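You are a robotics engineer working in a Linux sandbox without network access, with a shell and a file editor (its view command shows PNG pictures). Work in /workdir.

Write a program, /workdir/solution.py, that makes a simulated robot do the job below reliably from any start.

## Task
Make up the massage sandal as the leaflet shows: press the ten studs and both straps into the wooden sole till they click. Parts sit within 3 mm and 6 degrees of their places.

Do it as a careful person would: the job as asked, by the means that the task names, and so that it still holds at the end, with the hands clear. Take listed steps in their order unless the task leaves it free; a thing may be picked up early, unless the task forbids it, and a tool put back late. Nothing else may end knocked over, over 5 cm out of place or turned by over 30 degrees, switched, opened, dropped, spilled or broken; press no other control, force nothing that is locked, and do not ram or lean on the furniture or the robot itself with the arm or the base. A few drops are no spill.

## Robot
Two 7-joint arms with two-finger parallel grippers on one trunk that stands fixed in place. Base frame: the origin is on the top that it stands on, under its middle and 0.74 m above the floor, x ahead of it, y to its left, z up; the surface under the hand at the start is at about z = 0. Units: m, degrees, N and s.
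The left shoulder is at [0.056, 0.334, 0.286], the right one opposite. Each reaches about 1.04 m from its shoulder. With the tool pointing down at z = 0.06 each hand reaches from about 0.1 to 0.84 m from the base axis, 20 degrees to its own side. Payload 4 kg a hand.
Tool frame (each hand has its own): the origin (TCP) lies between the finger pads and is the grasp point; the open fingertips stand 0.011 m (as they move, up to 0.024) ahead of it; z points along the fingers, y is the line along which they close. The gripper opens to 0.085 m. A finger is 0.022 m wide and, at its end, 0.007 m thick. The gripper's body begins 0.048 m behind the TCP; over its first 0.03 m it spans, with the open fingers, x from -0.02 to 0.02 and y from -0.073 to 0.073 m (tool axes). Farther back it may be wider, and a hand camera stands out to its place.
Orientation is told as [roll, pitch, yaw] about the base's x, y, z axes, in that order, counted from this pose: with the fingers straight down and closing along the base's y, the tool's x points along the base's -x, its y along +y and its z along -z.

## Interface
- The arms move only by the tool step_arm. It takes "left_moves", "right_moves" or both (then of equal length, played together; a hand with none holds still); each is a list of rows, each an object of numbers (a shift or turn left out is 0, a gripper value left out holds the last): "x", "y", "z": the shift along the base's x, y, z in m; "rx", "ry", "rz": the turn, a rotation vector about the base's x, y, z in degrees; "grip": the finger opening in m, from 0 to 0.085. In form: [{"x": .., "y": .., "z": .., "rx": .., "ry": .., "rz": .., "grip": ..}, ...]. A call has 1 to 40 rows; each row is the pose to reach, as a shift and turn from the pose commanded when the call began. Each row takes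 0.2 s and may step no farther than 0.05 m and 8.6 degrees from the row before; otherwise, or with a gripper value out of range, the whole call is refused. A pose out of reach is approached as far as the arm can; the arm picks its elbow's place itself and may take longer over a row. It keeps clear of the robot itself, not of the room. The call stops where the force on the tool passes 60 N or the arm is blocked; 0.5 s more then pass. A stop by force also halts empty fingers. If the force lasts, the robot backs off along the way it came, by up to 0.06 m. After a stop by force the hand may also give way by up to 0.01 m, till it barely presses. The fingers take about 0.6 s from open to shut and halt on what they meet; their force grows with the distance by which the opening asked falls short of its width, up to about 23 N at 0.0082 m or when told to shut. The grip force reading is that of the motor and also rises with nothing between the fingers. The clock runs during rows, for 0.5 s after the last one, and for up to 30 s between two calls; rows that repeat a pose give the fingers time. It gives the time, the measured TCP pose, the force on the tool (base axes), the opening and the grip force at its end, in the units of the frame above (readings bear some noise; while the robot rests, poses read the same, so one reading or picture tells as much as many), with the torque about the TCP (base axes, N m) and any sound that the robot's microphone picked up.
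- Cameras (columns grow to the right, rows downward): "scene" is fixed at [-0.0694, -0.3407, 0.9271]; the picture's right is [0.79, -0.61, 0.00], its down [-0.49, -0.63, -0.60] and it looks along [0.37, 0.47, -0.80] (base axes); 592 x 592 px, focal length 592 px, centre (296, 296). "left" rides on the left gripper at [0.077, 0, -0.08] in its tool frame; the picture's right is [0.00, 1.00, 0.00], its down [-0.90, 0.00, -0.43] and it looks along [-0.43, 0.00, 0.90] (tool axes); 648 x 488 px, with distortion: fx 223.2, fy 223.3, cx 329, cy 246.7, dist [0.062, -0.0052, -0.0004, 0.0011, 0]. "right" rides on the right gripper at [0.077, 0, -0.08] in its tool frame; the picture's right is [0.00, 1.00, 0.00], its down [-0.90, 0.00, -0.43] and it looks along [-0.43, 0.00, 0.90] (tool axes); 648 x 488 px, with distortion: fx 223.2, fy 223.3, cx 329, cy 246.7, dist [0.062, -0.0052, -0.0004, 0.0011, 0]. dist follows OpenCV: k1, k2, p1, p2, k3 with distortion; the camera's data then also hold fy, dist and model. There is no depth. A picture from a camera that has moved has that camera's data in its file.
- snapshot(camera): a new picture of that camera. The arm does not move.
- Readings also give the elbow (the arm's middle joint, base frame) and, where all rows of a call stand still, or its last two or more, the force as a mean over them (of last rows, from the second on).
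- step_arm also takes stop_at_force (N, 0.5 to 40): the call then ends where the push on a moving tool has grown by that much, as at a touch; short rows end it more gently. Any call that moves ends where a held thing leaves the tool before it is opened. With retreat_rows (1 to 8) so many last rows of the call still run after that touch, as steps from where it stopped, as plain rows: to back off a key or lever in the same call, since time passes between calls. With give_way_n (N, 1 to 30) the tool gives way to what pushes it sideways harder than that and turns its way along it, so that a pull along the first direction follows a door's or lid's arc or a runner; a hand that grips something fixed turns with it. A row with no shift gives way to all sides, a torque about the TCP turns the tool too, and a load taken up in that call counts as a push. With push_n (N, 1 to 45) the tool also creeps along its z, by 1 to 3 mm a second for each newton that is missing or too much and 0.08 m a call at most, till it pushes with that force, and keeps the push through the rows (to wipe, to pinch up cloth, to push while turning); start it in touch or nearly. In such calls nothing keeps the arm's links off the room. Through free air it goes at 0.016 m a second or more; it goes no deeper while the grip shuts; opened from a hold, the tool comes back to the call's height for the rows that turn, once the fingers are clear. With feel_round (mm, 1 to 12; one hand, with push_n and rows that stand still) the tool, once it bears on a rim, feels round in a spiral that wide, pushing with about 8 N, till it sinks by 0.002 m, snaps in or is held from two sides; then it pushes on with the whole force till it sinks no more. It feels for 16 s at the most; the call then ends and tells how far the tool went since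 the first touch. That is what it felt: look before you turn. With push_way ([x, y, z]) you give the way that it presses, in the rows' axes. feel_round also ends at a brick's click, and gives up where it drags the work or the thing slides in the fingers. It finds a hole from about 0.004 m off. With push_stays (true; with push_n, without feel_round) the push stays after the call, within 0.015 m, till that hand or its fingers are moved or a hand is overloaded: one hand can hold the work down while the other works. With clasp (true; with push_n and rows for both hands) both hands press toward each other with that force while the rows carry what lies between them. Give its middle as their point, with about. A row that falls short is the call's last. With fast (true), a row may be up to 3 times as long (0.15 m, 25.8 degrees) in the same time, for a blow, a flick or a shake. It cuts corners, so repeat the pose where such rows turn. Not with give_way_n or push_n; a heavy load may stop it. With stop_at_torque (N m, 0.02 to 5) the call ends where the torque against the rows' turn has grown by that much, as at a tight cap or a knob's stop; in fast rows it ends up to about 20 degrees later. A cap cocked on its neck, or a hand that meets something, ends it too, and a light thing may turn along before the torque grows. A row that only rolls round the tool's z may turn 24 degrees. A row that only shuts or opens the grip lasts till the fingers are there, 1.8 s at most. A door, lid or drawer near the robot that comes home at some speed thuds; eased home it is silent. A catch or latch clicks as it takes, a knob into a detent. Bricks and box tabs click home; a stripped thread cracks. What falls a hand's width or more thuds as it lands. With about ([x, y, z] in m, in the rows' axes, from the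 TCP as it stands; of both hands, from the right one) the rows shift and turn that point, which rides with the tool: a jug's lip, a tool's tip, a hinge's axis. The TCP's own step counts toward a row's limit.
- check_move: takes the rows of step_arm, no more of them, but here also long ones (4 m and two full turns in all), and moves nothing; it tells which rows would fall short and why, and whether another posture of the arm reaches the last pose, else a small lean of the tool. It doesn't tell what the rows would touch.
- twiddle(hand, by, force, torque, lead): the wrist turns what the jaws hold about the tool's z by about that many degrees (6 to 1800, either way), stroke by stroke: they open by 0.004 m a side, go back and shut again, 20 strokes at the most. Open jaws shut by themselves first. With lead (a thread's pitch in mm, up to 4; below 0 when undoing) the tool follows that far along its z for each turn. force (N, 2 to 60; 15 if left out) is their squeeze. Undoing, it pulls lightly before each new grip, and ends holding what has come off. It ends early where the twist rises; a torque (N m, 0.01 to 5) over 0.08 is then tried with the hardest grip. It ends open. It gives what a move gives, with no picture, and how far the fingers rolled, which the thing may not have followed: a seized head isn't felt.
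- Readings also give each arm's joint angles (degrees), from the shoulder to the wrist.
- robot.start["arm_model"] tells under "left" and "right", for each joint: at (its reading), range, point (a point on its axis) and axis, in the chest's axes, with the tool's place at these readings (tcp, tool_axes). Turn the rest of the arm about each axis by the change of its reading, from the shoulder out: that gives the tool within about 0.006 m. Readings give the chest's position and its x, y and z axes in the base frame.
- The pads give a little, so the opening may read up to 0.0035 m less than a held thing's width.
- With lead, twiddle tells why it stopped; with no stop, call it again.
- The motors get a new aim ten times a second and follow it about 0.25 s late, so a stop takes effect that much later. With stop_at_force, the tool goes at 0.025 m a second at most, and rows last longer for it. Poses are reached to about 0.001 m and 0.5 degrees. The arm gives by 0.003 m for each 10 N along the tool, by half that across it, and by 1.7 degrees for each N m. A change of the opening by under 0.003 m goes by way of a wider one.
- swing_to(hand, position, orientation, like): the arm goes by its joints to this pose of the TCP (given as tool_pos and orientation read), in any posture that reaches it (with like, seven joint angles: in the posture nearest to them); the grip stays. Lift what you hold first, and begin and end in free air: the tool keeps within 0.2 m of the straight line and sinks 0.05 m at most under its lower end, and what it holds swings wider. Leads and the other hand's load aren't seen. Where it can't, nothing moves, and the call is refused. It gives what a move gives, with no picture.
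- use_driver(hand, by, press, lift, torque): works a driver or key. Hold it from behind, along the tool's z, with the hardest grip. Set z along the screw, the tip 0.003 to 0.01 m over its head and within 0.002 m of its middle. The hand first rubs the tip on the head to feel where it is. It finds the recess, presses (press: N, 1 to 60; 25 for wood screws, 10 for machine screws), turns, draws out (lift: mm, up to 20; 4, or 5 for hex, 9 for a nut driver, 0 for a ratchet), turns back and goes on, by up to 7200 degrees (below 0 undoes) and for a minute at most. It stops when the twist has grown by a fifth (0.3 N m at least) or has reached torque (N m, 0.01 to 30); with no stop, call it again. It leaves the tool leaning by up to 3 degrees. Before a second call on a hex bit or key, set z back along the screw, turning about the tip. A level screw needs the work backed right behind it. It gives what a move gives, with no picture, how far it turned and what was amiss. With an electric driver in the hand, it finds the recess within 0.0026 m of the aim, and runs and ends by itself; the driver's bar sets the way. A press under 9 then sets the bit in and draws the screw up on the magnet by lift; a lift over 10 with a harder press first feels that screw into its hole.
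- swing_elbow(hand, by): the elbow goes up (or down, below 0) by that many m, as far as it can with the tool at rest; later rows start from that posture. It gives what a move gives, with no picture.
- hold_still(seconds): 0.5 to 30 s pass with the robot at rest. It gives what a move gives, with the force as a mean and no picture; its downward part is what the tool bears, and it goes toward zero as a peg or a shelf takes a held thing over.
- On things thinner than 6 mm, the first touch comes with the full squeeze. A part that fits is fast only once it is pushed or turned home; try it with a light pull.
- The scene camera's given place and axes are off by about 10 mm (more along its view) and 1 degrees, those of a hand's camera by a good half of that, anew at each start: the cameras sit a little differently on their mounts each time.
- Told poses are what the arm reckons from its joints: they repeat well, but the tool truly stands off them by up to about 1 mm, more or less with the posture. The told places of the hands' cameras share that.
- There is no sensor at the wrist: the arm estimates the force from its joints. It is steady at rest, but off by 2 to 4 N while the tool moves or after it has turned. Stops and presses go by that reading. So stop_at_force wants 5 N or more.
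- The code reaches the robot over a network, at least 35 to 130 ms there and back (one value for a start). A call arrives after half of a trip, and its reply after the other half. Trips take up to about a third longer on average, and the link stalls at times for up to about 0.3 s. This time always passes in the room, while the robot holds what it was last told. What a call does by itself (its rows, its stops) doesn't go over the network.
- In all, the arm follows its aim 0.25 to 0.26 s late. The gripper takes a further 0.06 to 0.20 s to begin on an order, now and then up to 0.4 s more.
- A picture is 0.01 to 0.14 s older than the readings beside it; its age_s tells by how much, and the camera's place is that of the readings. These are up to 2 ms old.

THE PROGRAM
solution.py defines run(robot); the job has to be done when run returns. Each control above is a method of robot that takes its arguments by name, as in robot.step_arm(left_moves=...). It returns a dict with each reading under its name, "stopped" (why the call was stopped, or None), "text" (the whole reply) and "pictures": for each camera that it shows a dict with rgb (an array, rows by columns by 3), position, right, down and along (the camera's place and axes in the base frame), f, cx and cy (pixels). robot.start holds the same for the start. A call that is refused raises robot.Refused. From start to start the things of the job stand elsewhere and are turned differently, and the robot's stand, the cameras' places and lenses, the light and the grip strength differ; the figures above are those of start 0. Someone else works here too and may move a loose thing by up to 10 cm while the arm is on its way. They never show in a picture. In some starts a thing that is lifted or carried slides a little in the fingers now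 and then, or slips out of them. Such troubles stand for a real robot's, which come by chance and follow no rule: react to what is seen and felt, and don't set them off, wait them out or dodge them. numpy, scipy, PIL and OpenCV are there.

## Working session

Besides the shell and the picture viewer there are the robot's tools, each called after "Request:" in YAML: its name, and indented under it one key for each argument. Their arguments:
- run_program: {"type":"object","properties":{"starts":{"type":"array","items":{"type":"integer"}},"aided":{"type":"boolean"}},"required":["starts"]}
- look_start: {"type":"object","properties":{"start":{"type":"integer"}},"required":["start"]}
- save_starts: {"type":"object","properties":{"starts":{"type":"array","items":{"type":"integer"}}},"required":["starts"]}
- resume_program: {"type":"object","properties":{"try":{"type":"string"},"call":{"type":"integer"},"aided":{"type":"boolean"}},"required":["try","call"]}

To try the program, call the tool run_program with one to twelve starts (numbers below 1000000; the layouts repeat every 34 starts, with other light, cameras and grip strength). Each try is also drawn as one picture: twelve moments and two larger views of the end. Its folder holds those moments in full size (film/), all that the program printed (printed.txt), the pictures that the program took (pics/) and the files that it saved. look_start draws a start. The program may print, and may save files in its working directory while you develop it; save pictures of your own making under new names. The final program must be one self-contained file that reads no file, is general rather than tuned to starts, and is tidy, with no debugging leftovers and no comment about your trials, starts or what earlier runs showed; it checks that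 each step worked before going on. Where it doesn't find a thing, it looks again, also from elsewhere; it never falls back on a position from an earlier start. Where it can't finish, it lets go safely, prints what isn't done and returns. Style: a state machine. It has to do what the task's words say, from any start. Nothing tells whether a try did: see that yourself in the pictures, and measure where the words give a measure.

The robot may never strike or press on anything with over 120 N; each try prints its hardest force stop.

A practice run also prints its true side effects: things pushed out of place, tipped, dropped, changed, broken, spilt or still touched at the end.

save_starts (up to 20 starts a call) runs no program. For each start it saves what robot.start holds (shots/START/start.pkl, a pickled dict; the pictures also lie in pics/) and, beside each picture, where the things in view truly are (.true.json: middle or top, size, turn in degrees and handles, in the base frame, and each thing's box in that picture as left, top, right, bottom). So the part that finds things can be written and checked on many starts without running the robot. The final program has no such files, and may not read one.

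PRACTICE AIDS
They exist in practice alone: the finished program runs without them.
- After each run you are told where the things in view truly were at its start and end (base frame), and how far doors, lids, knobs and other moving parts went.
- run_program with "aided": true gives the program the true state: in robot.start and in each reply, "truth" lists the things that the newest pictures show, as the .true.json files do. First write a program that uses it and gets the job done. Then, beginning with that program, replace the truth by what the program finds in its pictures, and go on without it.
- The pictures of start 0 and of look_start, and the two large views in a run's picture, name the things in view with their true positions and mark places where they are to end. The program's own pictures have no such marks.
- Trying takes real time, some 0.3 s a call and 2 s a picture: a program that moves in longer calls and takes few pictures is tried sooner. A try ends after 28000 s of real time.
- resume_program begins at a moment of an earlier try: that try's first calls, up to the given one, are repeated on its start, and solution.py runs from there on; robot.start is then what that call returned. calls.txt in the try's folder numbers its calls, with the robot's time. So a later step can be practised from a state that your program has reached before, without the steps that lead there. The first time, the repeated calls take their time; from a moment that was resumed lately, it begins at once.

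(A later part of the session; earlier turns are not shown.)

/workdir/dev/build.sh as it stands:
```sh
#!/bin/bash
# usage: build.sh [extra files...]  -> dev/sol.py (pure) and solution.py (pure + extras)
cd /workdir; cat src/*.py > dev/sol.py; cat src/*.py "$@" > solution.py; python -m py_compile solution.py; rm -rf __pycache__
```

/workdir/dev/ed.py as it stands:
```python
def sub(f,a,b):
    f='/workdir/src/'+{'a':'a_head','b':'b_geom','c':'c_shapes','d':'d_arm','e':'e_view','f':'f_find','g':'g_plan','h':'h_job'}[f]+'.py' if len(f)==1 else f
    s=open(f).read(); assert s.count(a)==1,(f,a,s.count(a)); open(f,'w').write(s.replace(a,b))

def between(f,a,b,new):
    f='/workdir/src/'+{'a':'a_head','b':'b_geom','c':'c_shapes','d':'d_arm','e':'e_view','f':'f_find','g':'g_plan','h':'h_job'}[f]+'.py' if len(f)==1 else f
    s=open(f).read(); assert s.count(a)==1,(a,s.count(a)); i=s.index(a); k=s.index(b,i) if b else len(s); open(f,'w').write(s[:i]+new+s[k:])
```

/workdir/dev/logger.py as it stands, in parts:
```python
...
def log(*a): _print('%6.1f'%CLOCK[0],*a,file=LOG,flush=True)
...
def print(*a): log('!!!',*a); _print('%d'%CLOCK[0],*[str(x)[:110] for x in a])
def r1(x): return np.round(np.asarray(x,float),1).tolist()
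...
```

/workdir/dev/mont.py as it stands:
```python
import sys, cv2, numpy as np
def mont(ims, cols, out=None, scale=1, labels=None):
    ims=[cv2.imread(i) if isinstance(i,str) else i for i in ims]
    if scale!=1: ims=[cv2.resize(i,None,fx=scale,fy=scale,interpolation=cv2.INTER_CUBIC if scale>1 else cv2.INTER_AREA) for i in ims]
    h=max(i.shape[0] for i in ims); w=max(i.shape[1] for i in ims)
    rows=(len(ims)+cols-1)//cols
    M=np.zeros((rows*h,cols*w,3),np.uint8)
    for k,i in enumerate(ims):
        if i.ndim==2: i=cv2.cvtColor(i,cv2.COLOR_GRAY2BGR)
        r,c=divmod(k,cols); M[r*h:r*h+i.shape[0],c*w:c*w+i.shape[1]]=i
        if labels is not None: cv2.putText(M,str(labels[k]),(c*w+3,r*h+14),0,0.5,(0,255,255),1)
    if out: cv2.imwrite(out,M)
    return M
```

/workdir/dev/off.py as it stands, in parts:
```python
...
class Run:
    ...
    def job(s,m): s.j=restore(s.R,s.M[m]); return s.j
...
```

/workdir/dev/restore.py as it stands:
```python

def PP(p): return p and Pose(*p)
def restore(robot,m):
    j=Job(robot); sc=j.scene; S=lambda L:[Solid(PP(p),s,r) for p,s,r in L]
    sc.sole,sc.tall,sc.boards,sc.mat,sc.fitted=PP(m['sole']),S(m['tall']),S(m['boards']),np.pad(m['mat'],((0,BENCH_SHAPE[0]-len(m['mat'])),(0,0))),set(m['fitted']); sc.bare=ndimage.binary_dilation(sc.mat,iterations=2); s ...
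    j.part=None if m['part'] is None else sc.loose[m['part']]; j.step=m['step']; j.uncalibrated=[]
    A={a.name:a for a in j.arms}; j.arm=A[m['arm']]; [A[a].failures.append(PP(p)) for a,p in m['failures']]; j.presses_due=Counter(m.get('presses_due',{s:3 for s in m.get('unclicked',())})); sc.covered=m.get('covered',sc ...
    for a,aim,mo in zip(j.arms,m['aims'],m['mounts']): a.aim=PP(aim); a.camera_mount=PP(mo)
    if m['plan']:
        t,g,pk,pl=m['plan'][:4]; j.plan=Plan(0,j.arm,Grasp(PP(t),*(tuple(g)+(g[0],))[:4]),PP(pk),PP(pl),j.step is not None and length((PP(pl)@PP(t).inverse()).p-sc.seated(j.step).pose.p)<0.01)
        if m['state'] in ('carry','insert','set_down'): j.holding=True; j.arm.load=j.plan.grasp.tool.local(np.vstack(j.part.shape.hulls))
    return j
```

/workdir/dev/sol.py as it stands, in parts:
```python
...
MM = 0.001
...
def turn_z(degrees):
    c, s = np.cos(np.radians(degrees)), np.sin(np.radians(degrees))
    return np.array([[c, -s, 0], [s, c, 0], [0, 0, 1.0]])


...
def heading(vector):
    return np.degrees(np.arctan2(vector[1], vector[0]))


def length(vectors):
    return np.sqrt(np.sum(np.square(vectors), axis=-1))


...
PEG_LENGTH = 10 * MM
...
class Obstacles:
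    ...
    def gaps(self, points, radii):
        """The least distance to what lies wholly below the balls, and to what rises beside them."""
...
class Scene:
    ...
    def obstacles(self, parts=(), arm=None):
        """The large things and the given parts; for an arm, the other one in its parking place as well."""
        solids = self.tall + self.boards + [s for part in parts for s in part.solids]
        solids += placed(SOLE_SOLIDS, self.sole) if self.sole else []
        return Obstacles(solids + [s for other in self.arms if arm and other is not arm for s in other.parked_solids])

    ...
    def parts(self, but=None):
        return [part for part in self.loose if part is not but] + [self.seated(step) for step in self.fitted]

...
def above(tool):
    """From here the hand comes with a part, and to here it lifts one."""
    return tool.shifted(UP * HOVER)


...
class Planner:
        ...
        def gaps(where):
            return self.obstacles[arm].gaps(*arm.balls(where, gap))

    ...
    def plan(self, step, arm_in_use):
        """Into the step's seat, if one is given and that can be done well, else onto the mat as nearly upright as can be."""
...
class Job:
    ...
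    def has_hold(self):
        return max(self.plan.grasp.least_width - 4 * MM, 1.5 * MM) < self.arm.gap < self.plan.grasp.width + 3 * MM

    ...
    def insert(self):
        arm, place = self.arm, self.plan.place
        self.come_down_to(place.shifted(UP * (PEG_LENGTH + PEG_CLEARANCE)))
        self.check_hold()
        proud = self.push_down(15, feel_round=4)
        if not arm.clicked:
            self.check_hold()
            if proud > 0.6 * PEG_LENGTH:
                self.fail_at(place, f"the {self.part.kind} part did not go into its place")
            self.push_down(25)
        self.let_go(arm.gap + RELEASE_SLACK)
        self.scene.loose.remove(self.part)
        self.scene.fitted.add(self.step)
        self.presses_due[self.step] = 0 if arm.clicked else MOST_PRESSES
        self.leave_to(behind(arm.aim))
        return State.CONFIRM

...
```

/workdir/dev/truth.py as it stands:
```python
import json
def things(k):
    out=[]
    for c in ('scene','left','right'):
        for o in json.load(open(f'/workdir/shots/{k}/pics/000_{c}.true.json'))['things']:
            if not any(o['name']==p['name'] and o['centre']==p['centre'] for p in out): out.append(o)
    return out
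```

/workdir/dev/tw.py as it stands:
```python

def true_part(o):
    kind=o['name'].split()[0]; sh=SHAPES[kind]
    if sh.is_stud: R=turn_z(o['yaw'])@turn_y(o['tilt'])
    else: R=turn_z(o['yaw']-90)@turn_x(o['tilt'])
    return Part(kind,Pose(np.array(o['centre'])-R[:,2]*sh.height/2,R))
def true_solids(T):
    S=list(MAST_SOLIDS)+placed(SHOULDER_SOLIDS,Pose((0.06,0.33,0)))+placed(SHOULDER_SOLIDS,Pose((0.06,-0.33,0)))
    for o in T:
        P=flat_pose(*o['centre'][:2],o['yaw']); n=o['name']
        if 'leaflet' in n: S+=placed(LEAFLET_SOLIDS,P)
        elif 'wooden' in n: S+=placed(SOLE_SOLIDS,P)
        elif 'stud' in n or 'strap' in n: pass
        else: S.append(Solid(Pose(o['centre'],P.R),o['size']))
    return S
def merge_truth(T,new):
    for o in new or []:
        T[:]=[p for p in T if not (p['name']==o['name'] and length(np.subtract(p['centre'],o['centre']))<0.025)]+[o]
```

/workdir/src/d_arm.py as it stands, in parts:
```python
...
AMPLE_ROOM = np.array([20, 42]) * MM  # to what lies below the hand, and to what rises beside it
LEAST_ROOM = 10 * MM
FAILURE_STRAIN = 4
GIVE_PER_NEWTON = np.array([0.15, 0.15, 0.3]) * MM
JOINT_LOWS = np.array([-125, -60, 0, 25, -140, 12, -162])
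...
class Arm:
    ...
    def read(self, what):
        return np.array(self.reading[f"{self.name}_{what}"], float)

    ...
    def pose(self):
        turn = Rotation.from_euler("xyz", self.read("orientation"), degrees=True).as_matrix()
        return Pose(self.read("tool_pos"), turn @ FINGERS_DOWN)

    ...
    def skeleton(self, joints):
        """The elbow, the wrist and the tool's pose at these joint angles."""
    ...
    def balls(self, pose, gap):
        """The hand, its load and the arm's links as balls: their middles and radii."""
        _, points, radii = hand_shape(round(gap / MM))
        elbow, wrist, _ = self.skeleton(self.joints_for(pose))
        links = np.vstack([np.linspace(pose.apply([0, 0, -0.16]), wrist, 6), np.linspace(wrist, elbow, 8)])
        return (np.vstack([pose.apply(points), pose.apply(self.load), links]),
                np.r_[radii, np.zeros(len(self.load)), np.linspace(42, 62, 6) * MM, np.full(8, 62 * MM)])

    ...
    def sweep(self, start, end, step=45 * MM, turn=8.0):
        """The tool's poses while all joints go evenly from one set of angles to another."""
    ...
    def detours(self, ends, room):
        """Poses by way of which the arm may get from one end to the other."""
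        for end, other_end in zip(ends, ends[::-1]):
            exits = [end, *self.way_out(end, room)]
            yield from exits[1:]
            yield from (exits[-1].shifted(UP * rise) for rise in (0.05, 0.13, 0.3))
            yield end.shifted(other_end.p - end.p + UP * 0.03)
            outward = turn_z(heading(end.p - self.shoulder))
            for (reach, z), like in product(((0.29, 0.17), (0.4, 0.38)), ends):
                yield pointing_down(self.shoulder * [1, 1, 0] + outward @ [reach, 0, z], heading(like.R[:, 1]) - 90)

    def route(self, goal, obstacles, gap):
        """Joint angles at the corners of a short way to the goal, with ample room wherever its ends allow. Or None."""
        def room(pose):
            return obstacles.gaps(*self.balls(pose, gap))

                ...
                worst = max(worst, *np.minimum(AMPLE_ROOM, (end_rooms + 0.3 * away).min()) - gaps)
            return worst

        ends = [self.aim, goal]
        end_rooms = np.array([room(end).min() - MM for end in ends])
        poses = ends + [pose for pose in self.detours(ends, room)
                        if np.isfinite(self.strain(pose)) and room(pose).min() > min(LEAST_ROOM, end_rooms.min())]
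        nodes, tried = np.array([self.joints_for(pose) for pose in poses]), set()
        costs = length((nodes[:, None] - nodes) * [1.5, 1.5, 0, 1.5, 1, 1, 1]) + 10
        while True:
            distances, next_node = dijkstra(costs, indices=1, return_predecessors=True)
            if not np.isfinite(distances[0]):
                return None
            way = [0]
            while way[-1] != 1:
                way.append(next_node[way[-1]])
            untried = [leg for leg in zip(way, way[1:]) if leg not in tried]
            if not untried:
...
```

Request:
resume_program:
  try: "024_start59"
  call: 80
  aided: true

```text
start 59: the program ran to its end; ended at 208 s after 3 calls; force stops 0; side effects: none; picture: runs/025_start59/film.png
truly, at the start (base frame, m): wooden sole middle [0.33, 0.185, 0.014], turned -88.0 degrees; red massage stud middle [0.529, -0.079, 0.012], turned 25.0 degrees; blue massage stud middle [0.487, 0.48, 0.012], turned -81.0 degrees; blue massage stud middle [0.219, 0.039, 0.012], turned 79.0 degrees; yellow massage stud middle [0.433, 0.286, 0.014], turned 104.0 degrees; yellow massage stud middle [0.454, -0.118, 0.014], turned -165.0 degrees; red massage stud middle [0.197, 0.124, 0.012], turned 131.0 degrees; red massage stud middle [0.366, 0.555, 0.02], turned -3.0 degrees; blue massage stud middle [0.369, 0.005, 0.02], turned 58.0 degrees; yellow massage stud middle [0.43, 0.183, 0.014], turned 91.0 degrees; blue massage stud middle [0.243, 0.323, 0.012], turned 51.0 degrees; brown instep strap middle [0.151, 0.473, 0.035], turned -170.0 degrees; black toe strap middle [0.193, -0.141, 0.028], turned 33.0 degrees; sandal leaflet middle [0.608, 0.23, 0.133], turned -85.0 degrees; sandal parts board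 middle [0.323, 0.455, 0.009], turned -90.0 degrees; sandal parts board middle [0.323, -0.095, 0.009], turned -90.0 degrees
truly, at the end (base frame, m): wooden sole middle [0.33, 0.185, 0.014], turned -88.0 degrees; red massage stud middle [0.528, -0.021, 0.01], turned 1.0 degrees; blue massage stud middle [0.487, 0.48, 0.012], turned -81.0 degrees; blue massage stud middle [0.219, 0.039, 0.012], turned 79.0 degrees; yellow massage stud middle [0.433, 0.286, 0.014], turned 104.0 degrees; yellow massage stud middle [0.454, -0.118, 0.014], turned -165.0 degrees; red massage stud middle [0.325, 0.291, 0.03], turned 176.0 degrees; red massage stud middle [0.366, 0.555, 0.02], turned -3.0 degrees; blue massage stud middle [0.369, 0.005, 0.02], turned 58.0 degrees; yellow massage stud middle [0.43, 0.183, 0.014], turned 91.0 degrees; blue massage stud middle [0.243, 0.323, 0.012], turned 51.0 degrees; brown instep strap middle [0.151, 0.473, 0.035], turned -170.0 degrees; black toe strap middle [0.193, -0.141, 0.028], turned 33.0 degrees; sandal parts board middle [0.323, -0.095, 0.009], turned -90.0 degrees; upturned shoe middle [0.478, -0.33, 0.08], turned -90.0 degrees; sandal leaflet middle [0.608, 0.23, 0.133], turned -85.0 degrees
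before 33.2 [529.3, -79.5, 35.8] ('TRUE d', [-1.1, 58.3, -2.0], 1.0, 90)
er_gap: 0.0
right_grip_force: 24.0
right_joint angles: [25.7, 47.8, -3.9, 87.6, 4.2, 44.7, 59.3]
right_elbow: [0.343, -0.2002, 0.5689]
right joints allow a turn about the tool's z of: [280.0, -160.0]
chest position: [0.0, 0.0001, 0.286]
chest axes: [[1.0, 0.0, 0.0], [0.0, 1.0, 0.0], [0.0, 0.0, 1.0]]
after 0.0 [529.4, -79.5, 36.1] ('TRUE d', [-1.1, 58.3, -2.0], 1.0, 90)
rss 132 MB cpu 0
```

```bash
cd /workdir; cat > dev/carry.py <<'EOF'
import sys,glob,re,ast
n=0;H=[]
for f in sorted(sum((glob.glob('runs/%s_*/log.txt'%a) for a in sys.argv[1:]),[])):
    st=''
    for l in open(f):
        m=re.search(r'== (\w+)',l)
        if m: st=m.group(1); n+= st in('carry','set_down')
        if 'route' in l and st in('carry','set_down') and 'NONE' not in l:
            a,b,w=re.search(r'route \w (\[.*?\]) -> (\[.*?\]) (\[.*\]) cpu',l).groups(); w=ast.literal_eval(w)
            if w:
                h=max(p[2] for p in w); H.append(h)
                if h>200: print(f[5:-8],st,l.strip()[:170])
print(n,len(H),sum(h>200 for h in H))
EOF
python dev/carry.py 020 021 022 024
```

```text
020_start10 set_down 709.3    route l [218.0, -276.0, 77.1] -> [530.8, 456.6, 78.3] [[205.0, -254.0, 137.0], [205.0, -254.0, 217.0], [446.0, 434.0, 380.0]] cpu 0.5
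020_start15 carry 517.8    route l [571.2, 560.5, 86.2] -> [303.6, 78.8, 104.2] [[559.0, 582.0, 96.0], [424.0, 494.0, 380.0]] cpu 0.5
020_start29 carry 516.0    route l [508.0, 648.6, 86.2] -> [287.6, 74.6, 104.2] [[386.0, 562.0, 380.0]] cpu 0.3
020_start29 carry 637.0    route r [495.9, -60.9, 86.2] -> [295.1, 216.3, 104.2] [[483.0, -83.0, 226.0]] cpu 0.3
020_start29 set_down 689.6    route l [379.9, 258.7, 76.4] -> [514.3, 656.8, 77.7] [[380.0, 259.0, 226.0], [514.0, 657.0, 128.0]] cpu 0.3
020_start29 carry 771.5    route l [524.3, 641.7, 86.2] -> [320.3, 71.2, 104.2] [[392.0, 553.0, 380.0]] cpu 0.2
020_start3 set_down 597.1    route l [307.5, -247.9, 77.7] -> [442.9, 477.9, 78.9] [[217.0, -37.0, 380.0], [430.0, 500.0, 219.0]] cpu 1.6
020_start31 set_down 815.9    route l [404.7, 592.6, 76.4] -> [406.3, 608.8, 77.7] [[406.0, 609.0, 208.0]] cpu 0.1
020_start31 carry 1035.6    route l [515.2, 561.9, 128.2] -> [317.6, 158.6, 146.2] [[416.0, 512.0, 380.0]] cpu 0.5
020_start4 set_down 623.3    route l [173.9, -269.1, 77.1] -> [506.7, 574.2, 78.3] [[186.0, -247.0, 137.0], [186.0, -247.0, 217.0], [411.0, 522.0, 380.0]] cpu 1.0
020_start4 set_down 774.8    route l [174.1, 334.1, 102.9] -> [484.5, 495.3, 104.1] [[485.0, 495.0, 234.0]] cpu 0.2
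021_start46 set_down 625.0    route l [439.7, -168.7, 77.7] -> [558.9, 577.9, 78.9] [[440.0, -169.0, 208.0], [418.0, 508.0, 380.0]] cpu 0.4
021_start51 set_down 553.7    route l [189.6, 203.7, 78.5] -> [409.9, 624.0, 76.1] [[410.0, 624.0, 206.0]] cpu 0.2
021_start51 carry 682.1    route l [531.6, 612.4, 86.2] -> [305.4, 77.0, 104.2] [[403.0, 536.0, 380.0]] cpu 0.6
021_start52 set_down 345.3    route l [187.9, 613.2, 78.5] -> [496.0, 424.0, 81.8] [[496.0, 424.0, 212.0]] cpu 0.1
021_start52 set_down 764.4    route r [493.2, -192.3, 94.6] -> [153.3, 125.8, 95.8] [[468.0, -192.0, 105.0], [153.0, 126.0, 226.0]] cpu 0.3
021_start62 set_down 472.4    route r [544.2, -137.5, 75.6] -> [512.8, -107.2, 80.1] [[532.0, -159.0, 216.0]] cpu 0.2
022_start35 carry 704.5    route l [541.9, 583.8, 86.2] -> [331.1, 59.5, 104.2] [[414.0, 516.0, 380.0]] cpu 0.3
022_start39 carry 181.5    route l [469.1, 561.0, 86.1] -> [306.5, 148.3, 104.1] [[469.0, 561.0, 216.0]] cpu 0.1
022_start41 set_down 574.5    route l [215.4, 94.6, 76.4] -> [558.3, 572.8, 77.7] [[420.0, 505.0, 380.0]] cpu 0.4
022_start41 carry 618.0    route l [567.5, 556.4, 86.2] -> [360.2, 88.5, 104.2] [[425.0, 493.0, 380.0]] cpu 0.3
022_start43 set_down 910.5    route l [512.6, 442.3, 103.2] -> [492.3, 578.3, 104.1] [[500.0, 507.0, 133.0], [492.0, 578.0, 234.0]] cpu 0.4
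022_start48 set_down 347.4    route l [265.8, -346.8, 80.6] -> [608.0, 458.0, 81.8] [[278.0, -325.0, 131.0], [176.0, -53.0, 380.0], [449.0, 421.0, 380.0]] cpu 0.7
022_start48 carry 451.8    route l [603.8, 448.2, 86.1] -> [342.1, 111.7, 104.1] [[591.0, 470.0, 146.0], [451.0, 415.0, 380.0]] cpu 0.3
022_start48 carry 556.8    route l [459.4, 405.4, 86.2] -> [323.5, 79.1, 104.2] [[459.0, 405.0, 216.0]] cpu 0.3
022_start53 set_down 600.9    route l [341.3, -195.0, 94.6] -> [501.8, 569.3, 95.8] [[341.0, -195.0, 225.0], [412.0, 521.0, 380.0]] cpu 0.4
022_start53 set_down 654.8    route l [594.0, 588.7, 94.5] -> [552.0, 614.2, 93.0] [[420.0, 504.0, 380.0]] cpu 0.4
022_start53 set_down 1110.8    route l [585.5, 608.6, 91.6] -> [512.6, 575.4, 78.3] [[513.0, 575.0, 208.0]] cpu 0.1
022_start53 carry 1155.8    route l [563.7, 571.8, 113.5] -> [326.9, 103.5, 131.5] [[421.0, 503.0, 380.0]] cpu 0.2
022_start85 set_down 686.3    route l [323.8, -246.2, 88.9] -> [544.2, 544.1, 90.1] [[299.0, -203.0, 159.0], [426.0, 492.0, 380.0]] cpu 0.6
024_start36 carry 251.9    route l [475.5, 417.7, 86.1] -> [336.0, 147.8, 104.1] [[476.0, 418.0, 216.0]] cpu 0.1
024_start40 carry 470.2    route l [567.6, 592.3, 86.1] -> [352.5, 159.3, 104.1] [[415.0, 514.0, 380.0]] cpu 0.2
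024_start57 carry 339.6    route r [430.8, -96.1, 86.2] -> [262.6, 205.4, 104.2] [[418.0, -118.0, 146.0], [418.0, -118.0, 226.0]] cpu 0.2
024_start57 carry 375.4    route r [503.0, -173.3, 86.2] -> [274.7, 64.4, 104.2] [[491.0, -195.0, 226.0], [275.0, 64.0, 154.0]] cpu 0.2
024_start58 set_down 496.8    route l [257.5, 48.4, 77.7] -> [572.0, 456.3, 78.9] [[448.0, 426.0, 380.0]] cpu 0.5
024_start58 set_down 710.0    route l [211.2, -189.8, 88.9] -> [511.0, 501.0, 90.1] [[211.0, -190.0, 139.0], [434.0, 472.0, 380.0]] cpu 0.5
024_start58 set_down 759.5    route l [555.6, 535.0, 91.6] -> [484.6, 571.4, 78.3] [[485.0, 571.0, 208.0]] cpu 0.1
024_start58 set_down 804.6    route l [584.3, 546.7, 94.5] -> [481.8, 584.0, 93.0] [[482.0, 584.0, 223.0]] cpu 0.1
024_start59 set_down 365.2    route l [527.7, -23.7, 80.6] -> [525.7, 559.0, 81.8] [[503.0, -67.0, 231.0], [419.0, 507.0, 380.0]] cpu 0.6
024_start59 carry 468.6    route l [530.7, 635.9, 86.1] -> [350.1, 148.1, 104.1] [[395.0, 548.0, 380.0]] cpu 0.4
024_start59 carry 606.5    route l [487.1, 479.1, 86.2] -> [318.2, 83.0, 104.2] [[475.0, 501.0, 226.0]] cpu 0.2
024_start60 set_down 491.4    route l [473.0, 498.4, 77.4] -> [554.3, 568.8, 77.7] [[473.0, 498.0, 227.0]] cpu 0.3
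024_start66 carry 324.6    route r [155.5, 173.6, 86.2] -> [225.4, 189.6, 104.2] [[205.0, 174.0, 156.0], [181.0, 51.0, 380.0]] cpu 1.1
452 168 43
```

```bash
cd /workdir; cat dev/off.py; cat dev/par.sh; nproc
```

```text
import sys,glob,pickle,time,os
sys.path.insert(0,'/workdir/dev')
exec(compile(''.join(open(f).read() for f in sorted(glob.glob('/workdir/src/*.py'))),'/workdir/dev/sol.py','exec'))
open('/workdir/dev/sol.py','w').write(''.join(open(f).read() for f in sorted(glob.glob('/workdir/src/*.py'))))
exec(open('/workdir/dev/tw.py').read())
from mont import mont
from truth import things
np.set_printoptions(precision=2,suppress=True,linewidth=170)
def r1(x): return np.round(np.asarray(x,float),1).tolist()
DATA=sorted(glob.glob('/workdir/runs/00[89]_*'),key=lambda d:int(d.split('start')[1]))
def load(d,want=lambda i,e:True):
    L=pickle.load(open(d+'/log.pkl','rb'))
    class R: start=L[0]['read']
    arms={n:Arm(R,n) for n in ('left','right')}; V=[]; T=[]; merge_truth(T,R.start.get('truth'))
    for i,e in enumerate(L):
        if 'pic' not in e or 'read' not in e: continue
        a=arms[e['cam']]; a.reading=e['read']; a.camera_mount=Pose(*e['mount']); merge_truth(T,e['truth'])
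        if want(i,e):
            v=View(e['pic'],a); v.tag=e['tag']; v.truth=e['truth']; v.index=i; v.tool=a.pose; v.call=e['call']; V.append(v)
    for a in arms.values(): a.aim=a.parking
    return arms,V,T
PAL=dict(red=(0,0,255),blue=(255,80,0),yellow=(0,255,255),black=(255,0,255),brown=(0,110,255),mat=(0,70,0),wood=(90,120,120),white=(200,200,200))
def labels(v): return np.clip(sum(v.share(k)[...,None]*np.array(c,np.float32) for k,c in PAL.items()),0,255).astype(np.uint8)
def crop(im,uv,r,s):
    return cv2.warpAffine(im,np.array([[s,0,(r-uv[0])*s],[0,s,(r-uv[1])*s]],float),(int(2*r*s),int(2*r*s)),flags=cv2.INTER_LINEAR)
def draw(im,v,part,uv,r,s,col=(255,255,255)):
    m=np.zeros(im.shape[:2],np.uint8)
    for h in part.shape.hulls: cv2.fillConvexPoly(m,cv2.convexHull(np.round((v.project(part.pose.apply(h))-uv+r)*s).astype(np.int32)),1)
    cv2.drawContours(im,cv2.findContours(m,cv2.RETR_LIST,cv2.CHAIN_APPROX_NONE)[0],-1,col,1); return im
def tparts(T): return [true_part(o) for o in T if 'stud' in o['name'] or 'strap' in o['name']]
def target(v,T):
    _,k,x,y=v.tag.split(); return min([p for p in tparts(T) if p.kind==k],key=lambda p:length(p.middle[:2]-[float(x),float(y)]))
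def bgr(v): return v.rgb[...,::-1].copy()
def recal(arms,V):
    out={}
    for a in arms.values():
        a.camera_mount=Pose(); S=[sight_sole(v) for v in V if v.arm is a and v.tag=='cal']
        if None in S: print('missed sighting')
        S=[s for s in S if s]
        if S: out[a.name]=calibrate_camera(a,S)
    return out
def fill(v,hulls):
    m=np.zeros(v.rgb.shape[:2],np.uint8)
    for h in hulls: cv2.fillConvexPoly(m,cv2.convexHull(np.round(v.project(h)).astype(np.int32)),1)
    return m
def best_sole(V):
    S=[s for s in map(sight_sole,V) if s]; return min(S,key=lambda s:length(s.view.camera.p-s.sole.p)).sole
def true_scene(k):
    class R: start=pickle.load(open(f'/workdir/shots/{k}/start.pkl','rb'))
    arms=[Arm(R,'left'),Arm(R,'right')]
    for a in arms: a.aim=a.parking
    T=things(k); sc=Scene(arms)
    o=[o for o in T if 'wooden' in o['name']][0]; sc.sole=flat_pose(*o['centre'][:2],o['yaw'])
    sh=([o['centre'] for o in T if 'shoe' in o['name']]+[(0.478,-0.33)])[0]; sc.tall=true_solids([o for o in T if 'leaf' in o['name']])+placed([block((-135,135),(-70,70),(0,15)),block((-130,130),(-53,53),(0,165),50)],flat_pose(*sh[:2],0)); sc.boards=[BOARD.placed(flat_pose(*o['centre'][:2],o['yaw'])) for o in T if 'board' in o['name']]
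    sc.mat=((BENCH[:,1]>sh[1]-0.084)&(BENCH[:,1]<sh[1]+1.1)&(BENCH[:,0]>0.008)&(BENCH[:,0]<sh[0]+0.26)).reshape(BENCH_SHAPE); sc.loose=[]; sc.tall+=beyond_mat(sc.mat)
    for o in T:
        if 'stud' in o['name'] and o['tilt']>20: o=dict(o,yaw=o['yaw']-90)
        if 'stud' in o['name'] or 'strap' in o['name']: sc.loose.append(true_part(o))
    return sc
def lean(p): return round(angle_between(p.R[:,2],-UP))
def pdesc(pl): return pl and '%s c%.1f w%d/%d a%d lean %d>%d %s'%(pl.arm.name[0],pl.cost,pl.grasp.width*1000,pl.grasp.opening*1000,lean(pl.grasp.tool),lean(pl.pick),lean(pl.place),'IN' if pl.inserts else np.round(pl.place.p[:2],2))
exec(open('/workdir/dev/restore.py').read())
class Run:
    def __init__(s,name):
        s.d='/workdir/runs/'+name; s.P,s.M=pickle.load(open(s.d+'/log.pkl','rb'))
        class R: start=s.P[0]['read']
        s.R=R; s.files=sorted((f for f in glob.glob(s.d+'/pics/*.png') if '/000_' not in f),key=lambda f:int(os.path.basename(f).split('_')[0])); s.files=s.files[-(len(s.P)-1):] if os.path.exists(s.d+'/film.png') else s.files
    def job(s,m): s.j=restore(s.R,s.M[m]); return s.j
    def view(s,i,j=None):
        e=s.P[i]
        if j is None: a=Arm(s.R,e['cam']); a.camera_mount=Pose(*e['mount'])
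        else: a=[a for a in j.arms if a.name==e['cam']][0]
        a.reading=e['read']; v=View(dict(e['pic'],rgb=cv2.imread(s.files[i-1])[...,::-1].copy()),a); v.truth=e['truth']; v.index=i; v.tool=a.pose; v.tag=e['tag']; return v
def wire(im,v,solid,col=(0,0,255)):
    c=solid.corners
    for i in range(8):
        for b in (1,2,4):
            if not i&b:
                P=np.linspace(c[i],c[i|b],30); P=P[v.camera.local(P)[:,2]>0.02]
                if len(P)>1: cv2.polylines(im,[np.round(v.project(P)).astype(np.int32)],False,col,1)
    return im
#!/bin/bash
export OMP_NUM_THREADS=1 OPENBLAS_NUM_THREADS=1; f=$1; shift; python $f 0 "$@" > /tmp/o0 2>&1 & python $f 1 "$@" >/tmp/o1 2>&1; wait; cat /tmp/o0 /tmp/o1
2
```

```bash
cd /workdir; cat > dev/t_carry.py <<'EOF'
exec(open('/workdir/dev/off.py').read())
H=[];T=[];L=[];G=[]
for d in sorted(glob.glob('runs/02[0124]_*'))[int(sys.argv[1])::2]:
    R=Run(d[5:])
    for i,m in enumerate(R.M):
        if m['state'] in('carry','set_down'):
            j=R.job(i); t=time.process_time(); ob=j.scene.obstacles(j.scene.parts(but=j.part),j.arm)
            r=j.arm.route(above(j.plan.place),ob,j.plan.grasp.width); T.append(time.process_time()-t)
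            if r is None: print(d,i,'NONE'); continue
            P=[p for a,b in zip(r,r[1:]) for p in j.arm.sweep(a,b,0.025)]
            h=max(p.p[2] for p in P); H.append(h); L.append(len(P))
            if h>0.235 and len(sys.argv)>2: print(d[5:],i,'%.2f'%h,[np.round(j.arm.skeleton(q)[2].p*1000).tolist() for q in r])
H=np.array(H); print(len(H),'>.16',(H>.16).sum(),'>.2',(H>.2).sum(),'>.3',(H>.3).sum(),'cpu mean %.2f max %.1f'%(np.mean(T),max(T)),'rows',np.mean(L),max(L))
EOF
dev/par.sh dev/t_carry.py
cp src/d_arm.py /tmp/d_arm_old.py
cat > /tmp/e.py <<'EOF'
exec(open('dev/ed.py').read())
sub('d','''            outward = turn_z(heading(end.p - self.shoulder))
            for (reach, z), like in product(((0.29, 0.17), (0.4, 0.38)), ends):
''','''            for (along, reach, z), like in product(((0, 0.29, 0.17), (0.33, 0.27, 0.14), (0, 0.4, 0.38)), ends):
                outward = turn_z(heading(end.p + along * (other_end.p - end.p) - self.shoulder))
''')
sub('d','''        costs = length((nodes[:, None] - nodes) * [1.5, 1.5, 0, 1.5, 1, 1, 1]) + 10
''','''        tolls = np.array([5 + CARRY_TOLL * max(pose.p[2] - 0.14, 0) * bool(len(self.load)) for pose in poses])
        costs = length((nodes[:, None] - nodes) * [1.5, 1.5, 0, 1.5, 1, 1, 1]) + tolls + tolls[:, None]
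''')
sub('d','''FAILURE_STRAIN = 4
''','''CARRY_TOLL = 800  # degrees of joint travel for each metre of height: a part is carried low, in case it slips
FAILURE_STRAIN = 4
''')
sub('h',"self.plan.grasp.width + 3 * MM","self.plan.grasp.width + 5.5 * MM")
EOF
python /tmp/e.py; dev/par.sh dev/t_carry.py v
```

```text
216 >.16 41 >.2 20 >.3 9 cpu mean 0.09 max 1.1 rows 19.35185185185185 72
236 >.16 43 >.2 23 >.3 15 cpu mean 0.09 max 0.9 rows 19.661016949152543 63
216 >.16 6 >.2 0 >.3 0 cpu mean 0.11 max 1.1 rows 18.712962962962962 76
236 >.16 9 >.2 0 >.3 0 cpu mean 0.09 max 1.2 rows 19.03813559322034 63
```

```bash
cd /workdir; python - <<'EOF'
s=open('dev/t_carry.py').read()
s=s.replace("            if h>0.235","""            ends=[j.arm.aim,above(j.plan.place)]; room=lambda p:ob.gaps(*j.arm.balls(p,j.plan.grasp.width)); er=np.array([room(e).min()-MM for e in ends])
            w=max(((np.minimum(AMPLE_ROOM,(er+0.3*np.array([length(p.p-e.p) for e in ends])).min())-room(p)).max(),r1(room(p)*1000),r1(p.p*1000)) for p in P); G.append(w[0])
            if w[0]>0.008: print('squeeze',d[5:],i,'%.0f'%(w[0]*1000),w[1:],r1(er*1000))
            if h>0.235""")
open('dev/t_carry.py','w').write(s)
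EOF
dev/par.sh dev/t_carry.py v; cp src/d_arm.py /tmp/d_arm_new.py; cp /tmp/d_arm_old.py src/d_arm.py; echo OLD; dev/par.sh dev/t_carry.py; cp /tmp/d_arm_new.py src/d_arm.py
```

```text
216 >.16 6 >.2 0 >.3 0 cpu mean 0.10 max 1.1 rows 18.712962962962962 76
squeeze 024_start66 41 9 ([41.1, 28.1], [214.9, 181.5, 105.3]) [23.3, 33.0]
236 >.16 9 >.2 0 >.3 0 cpu mean 0.11 max 1.4 rows 19.03813559322034 63
OLD
216 >.16 41 >.2 20 >.3 9 cpu mean 0.11 max 1.1 rows 19.35185185185185 72
squeeze 020_start4 89 12 ([158.1, 30.2], [186.4, -247.5, 217.1]) [27.0, 50.2]
236 >.16 43 >.2 23 >.3 15 cpu mean 0.13 max 1.5 rows 19.661016949152543 63
```

```bash
cd /workdir; python - <<'EOF'
exec(open('dev/ed.py').read())
sub('h',"if proud > 0.6 * PEG_LENGTH:","if abs(proud) > 0.6 * PEG_LENGTH:")
EOF
dev/build.sh dev/logger.py
```

```text
(no output)
```

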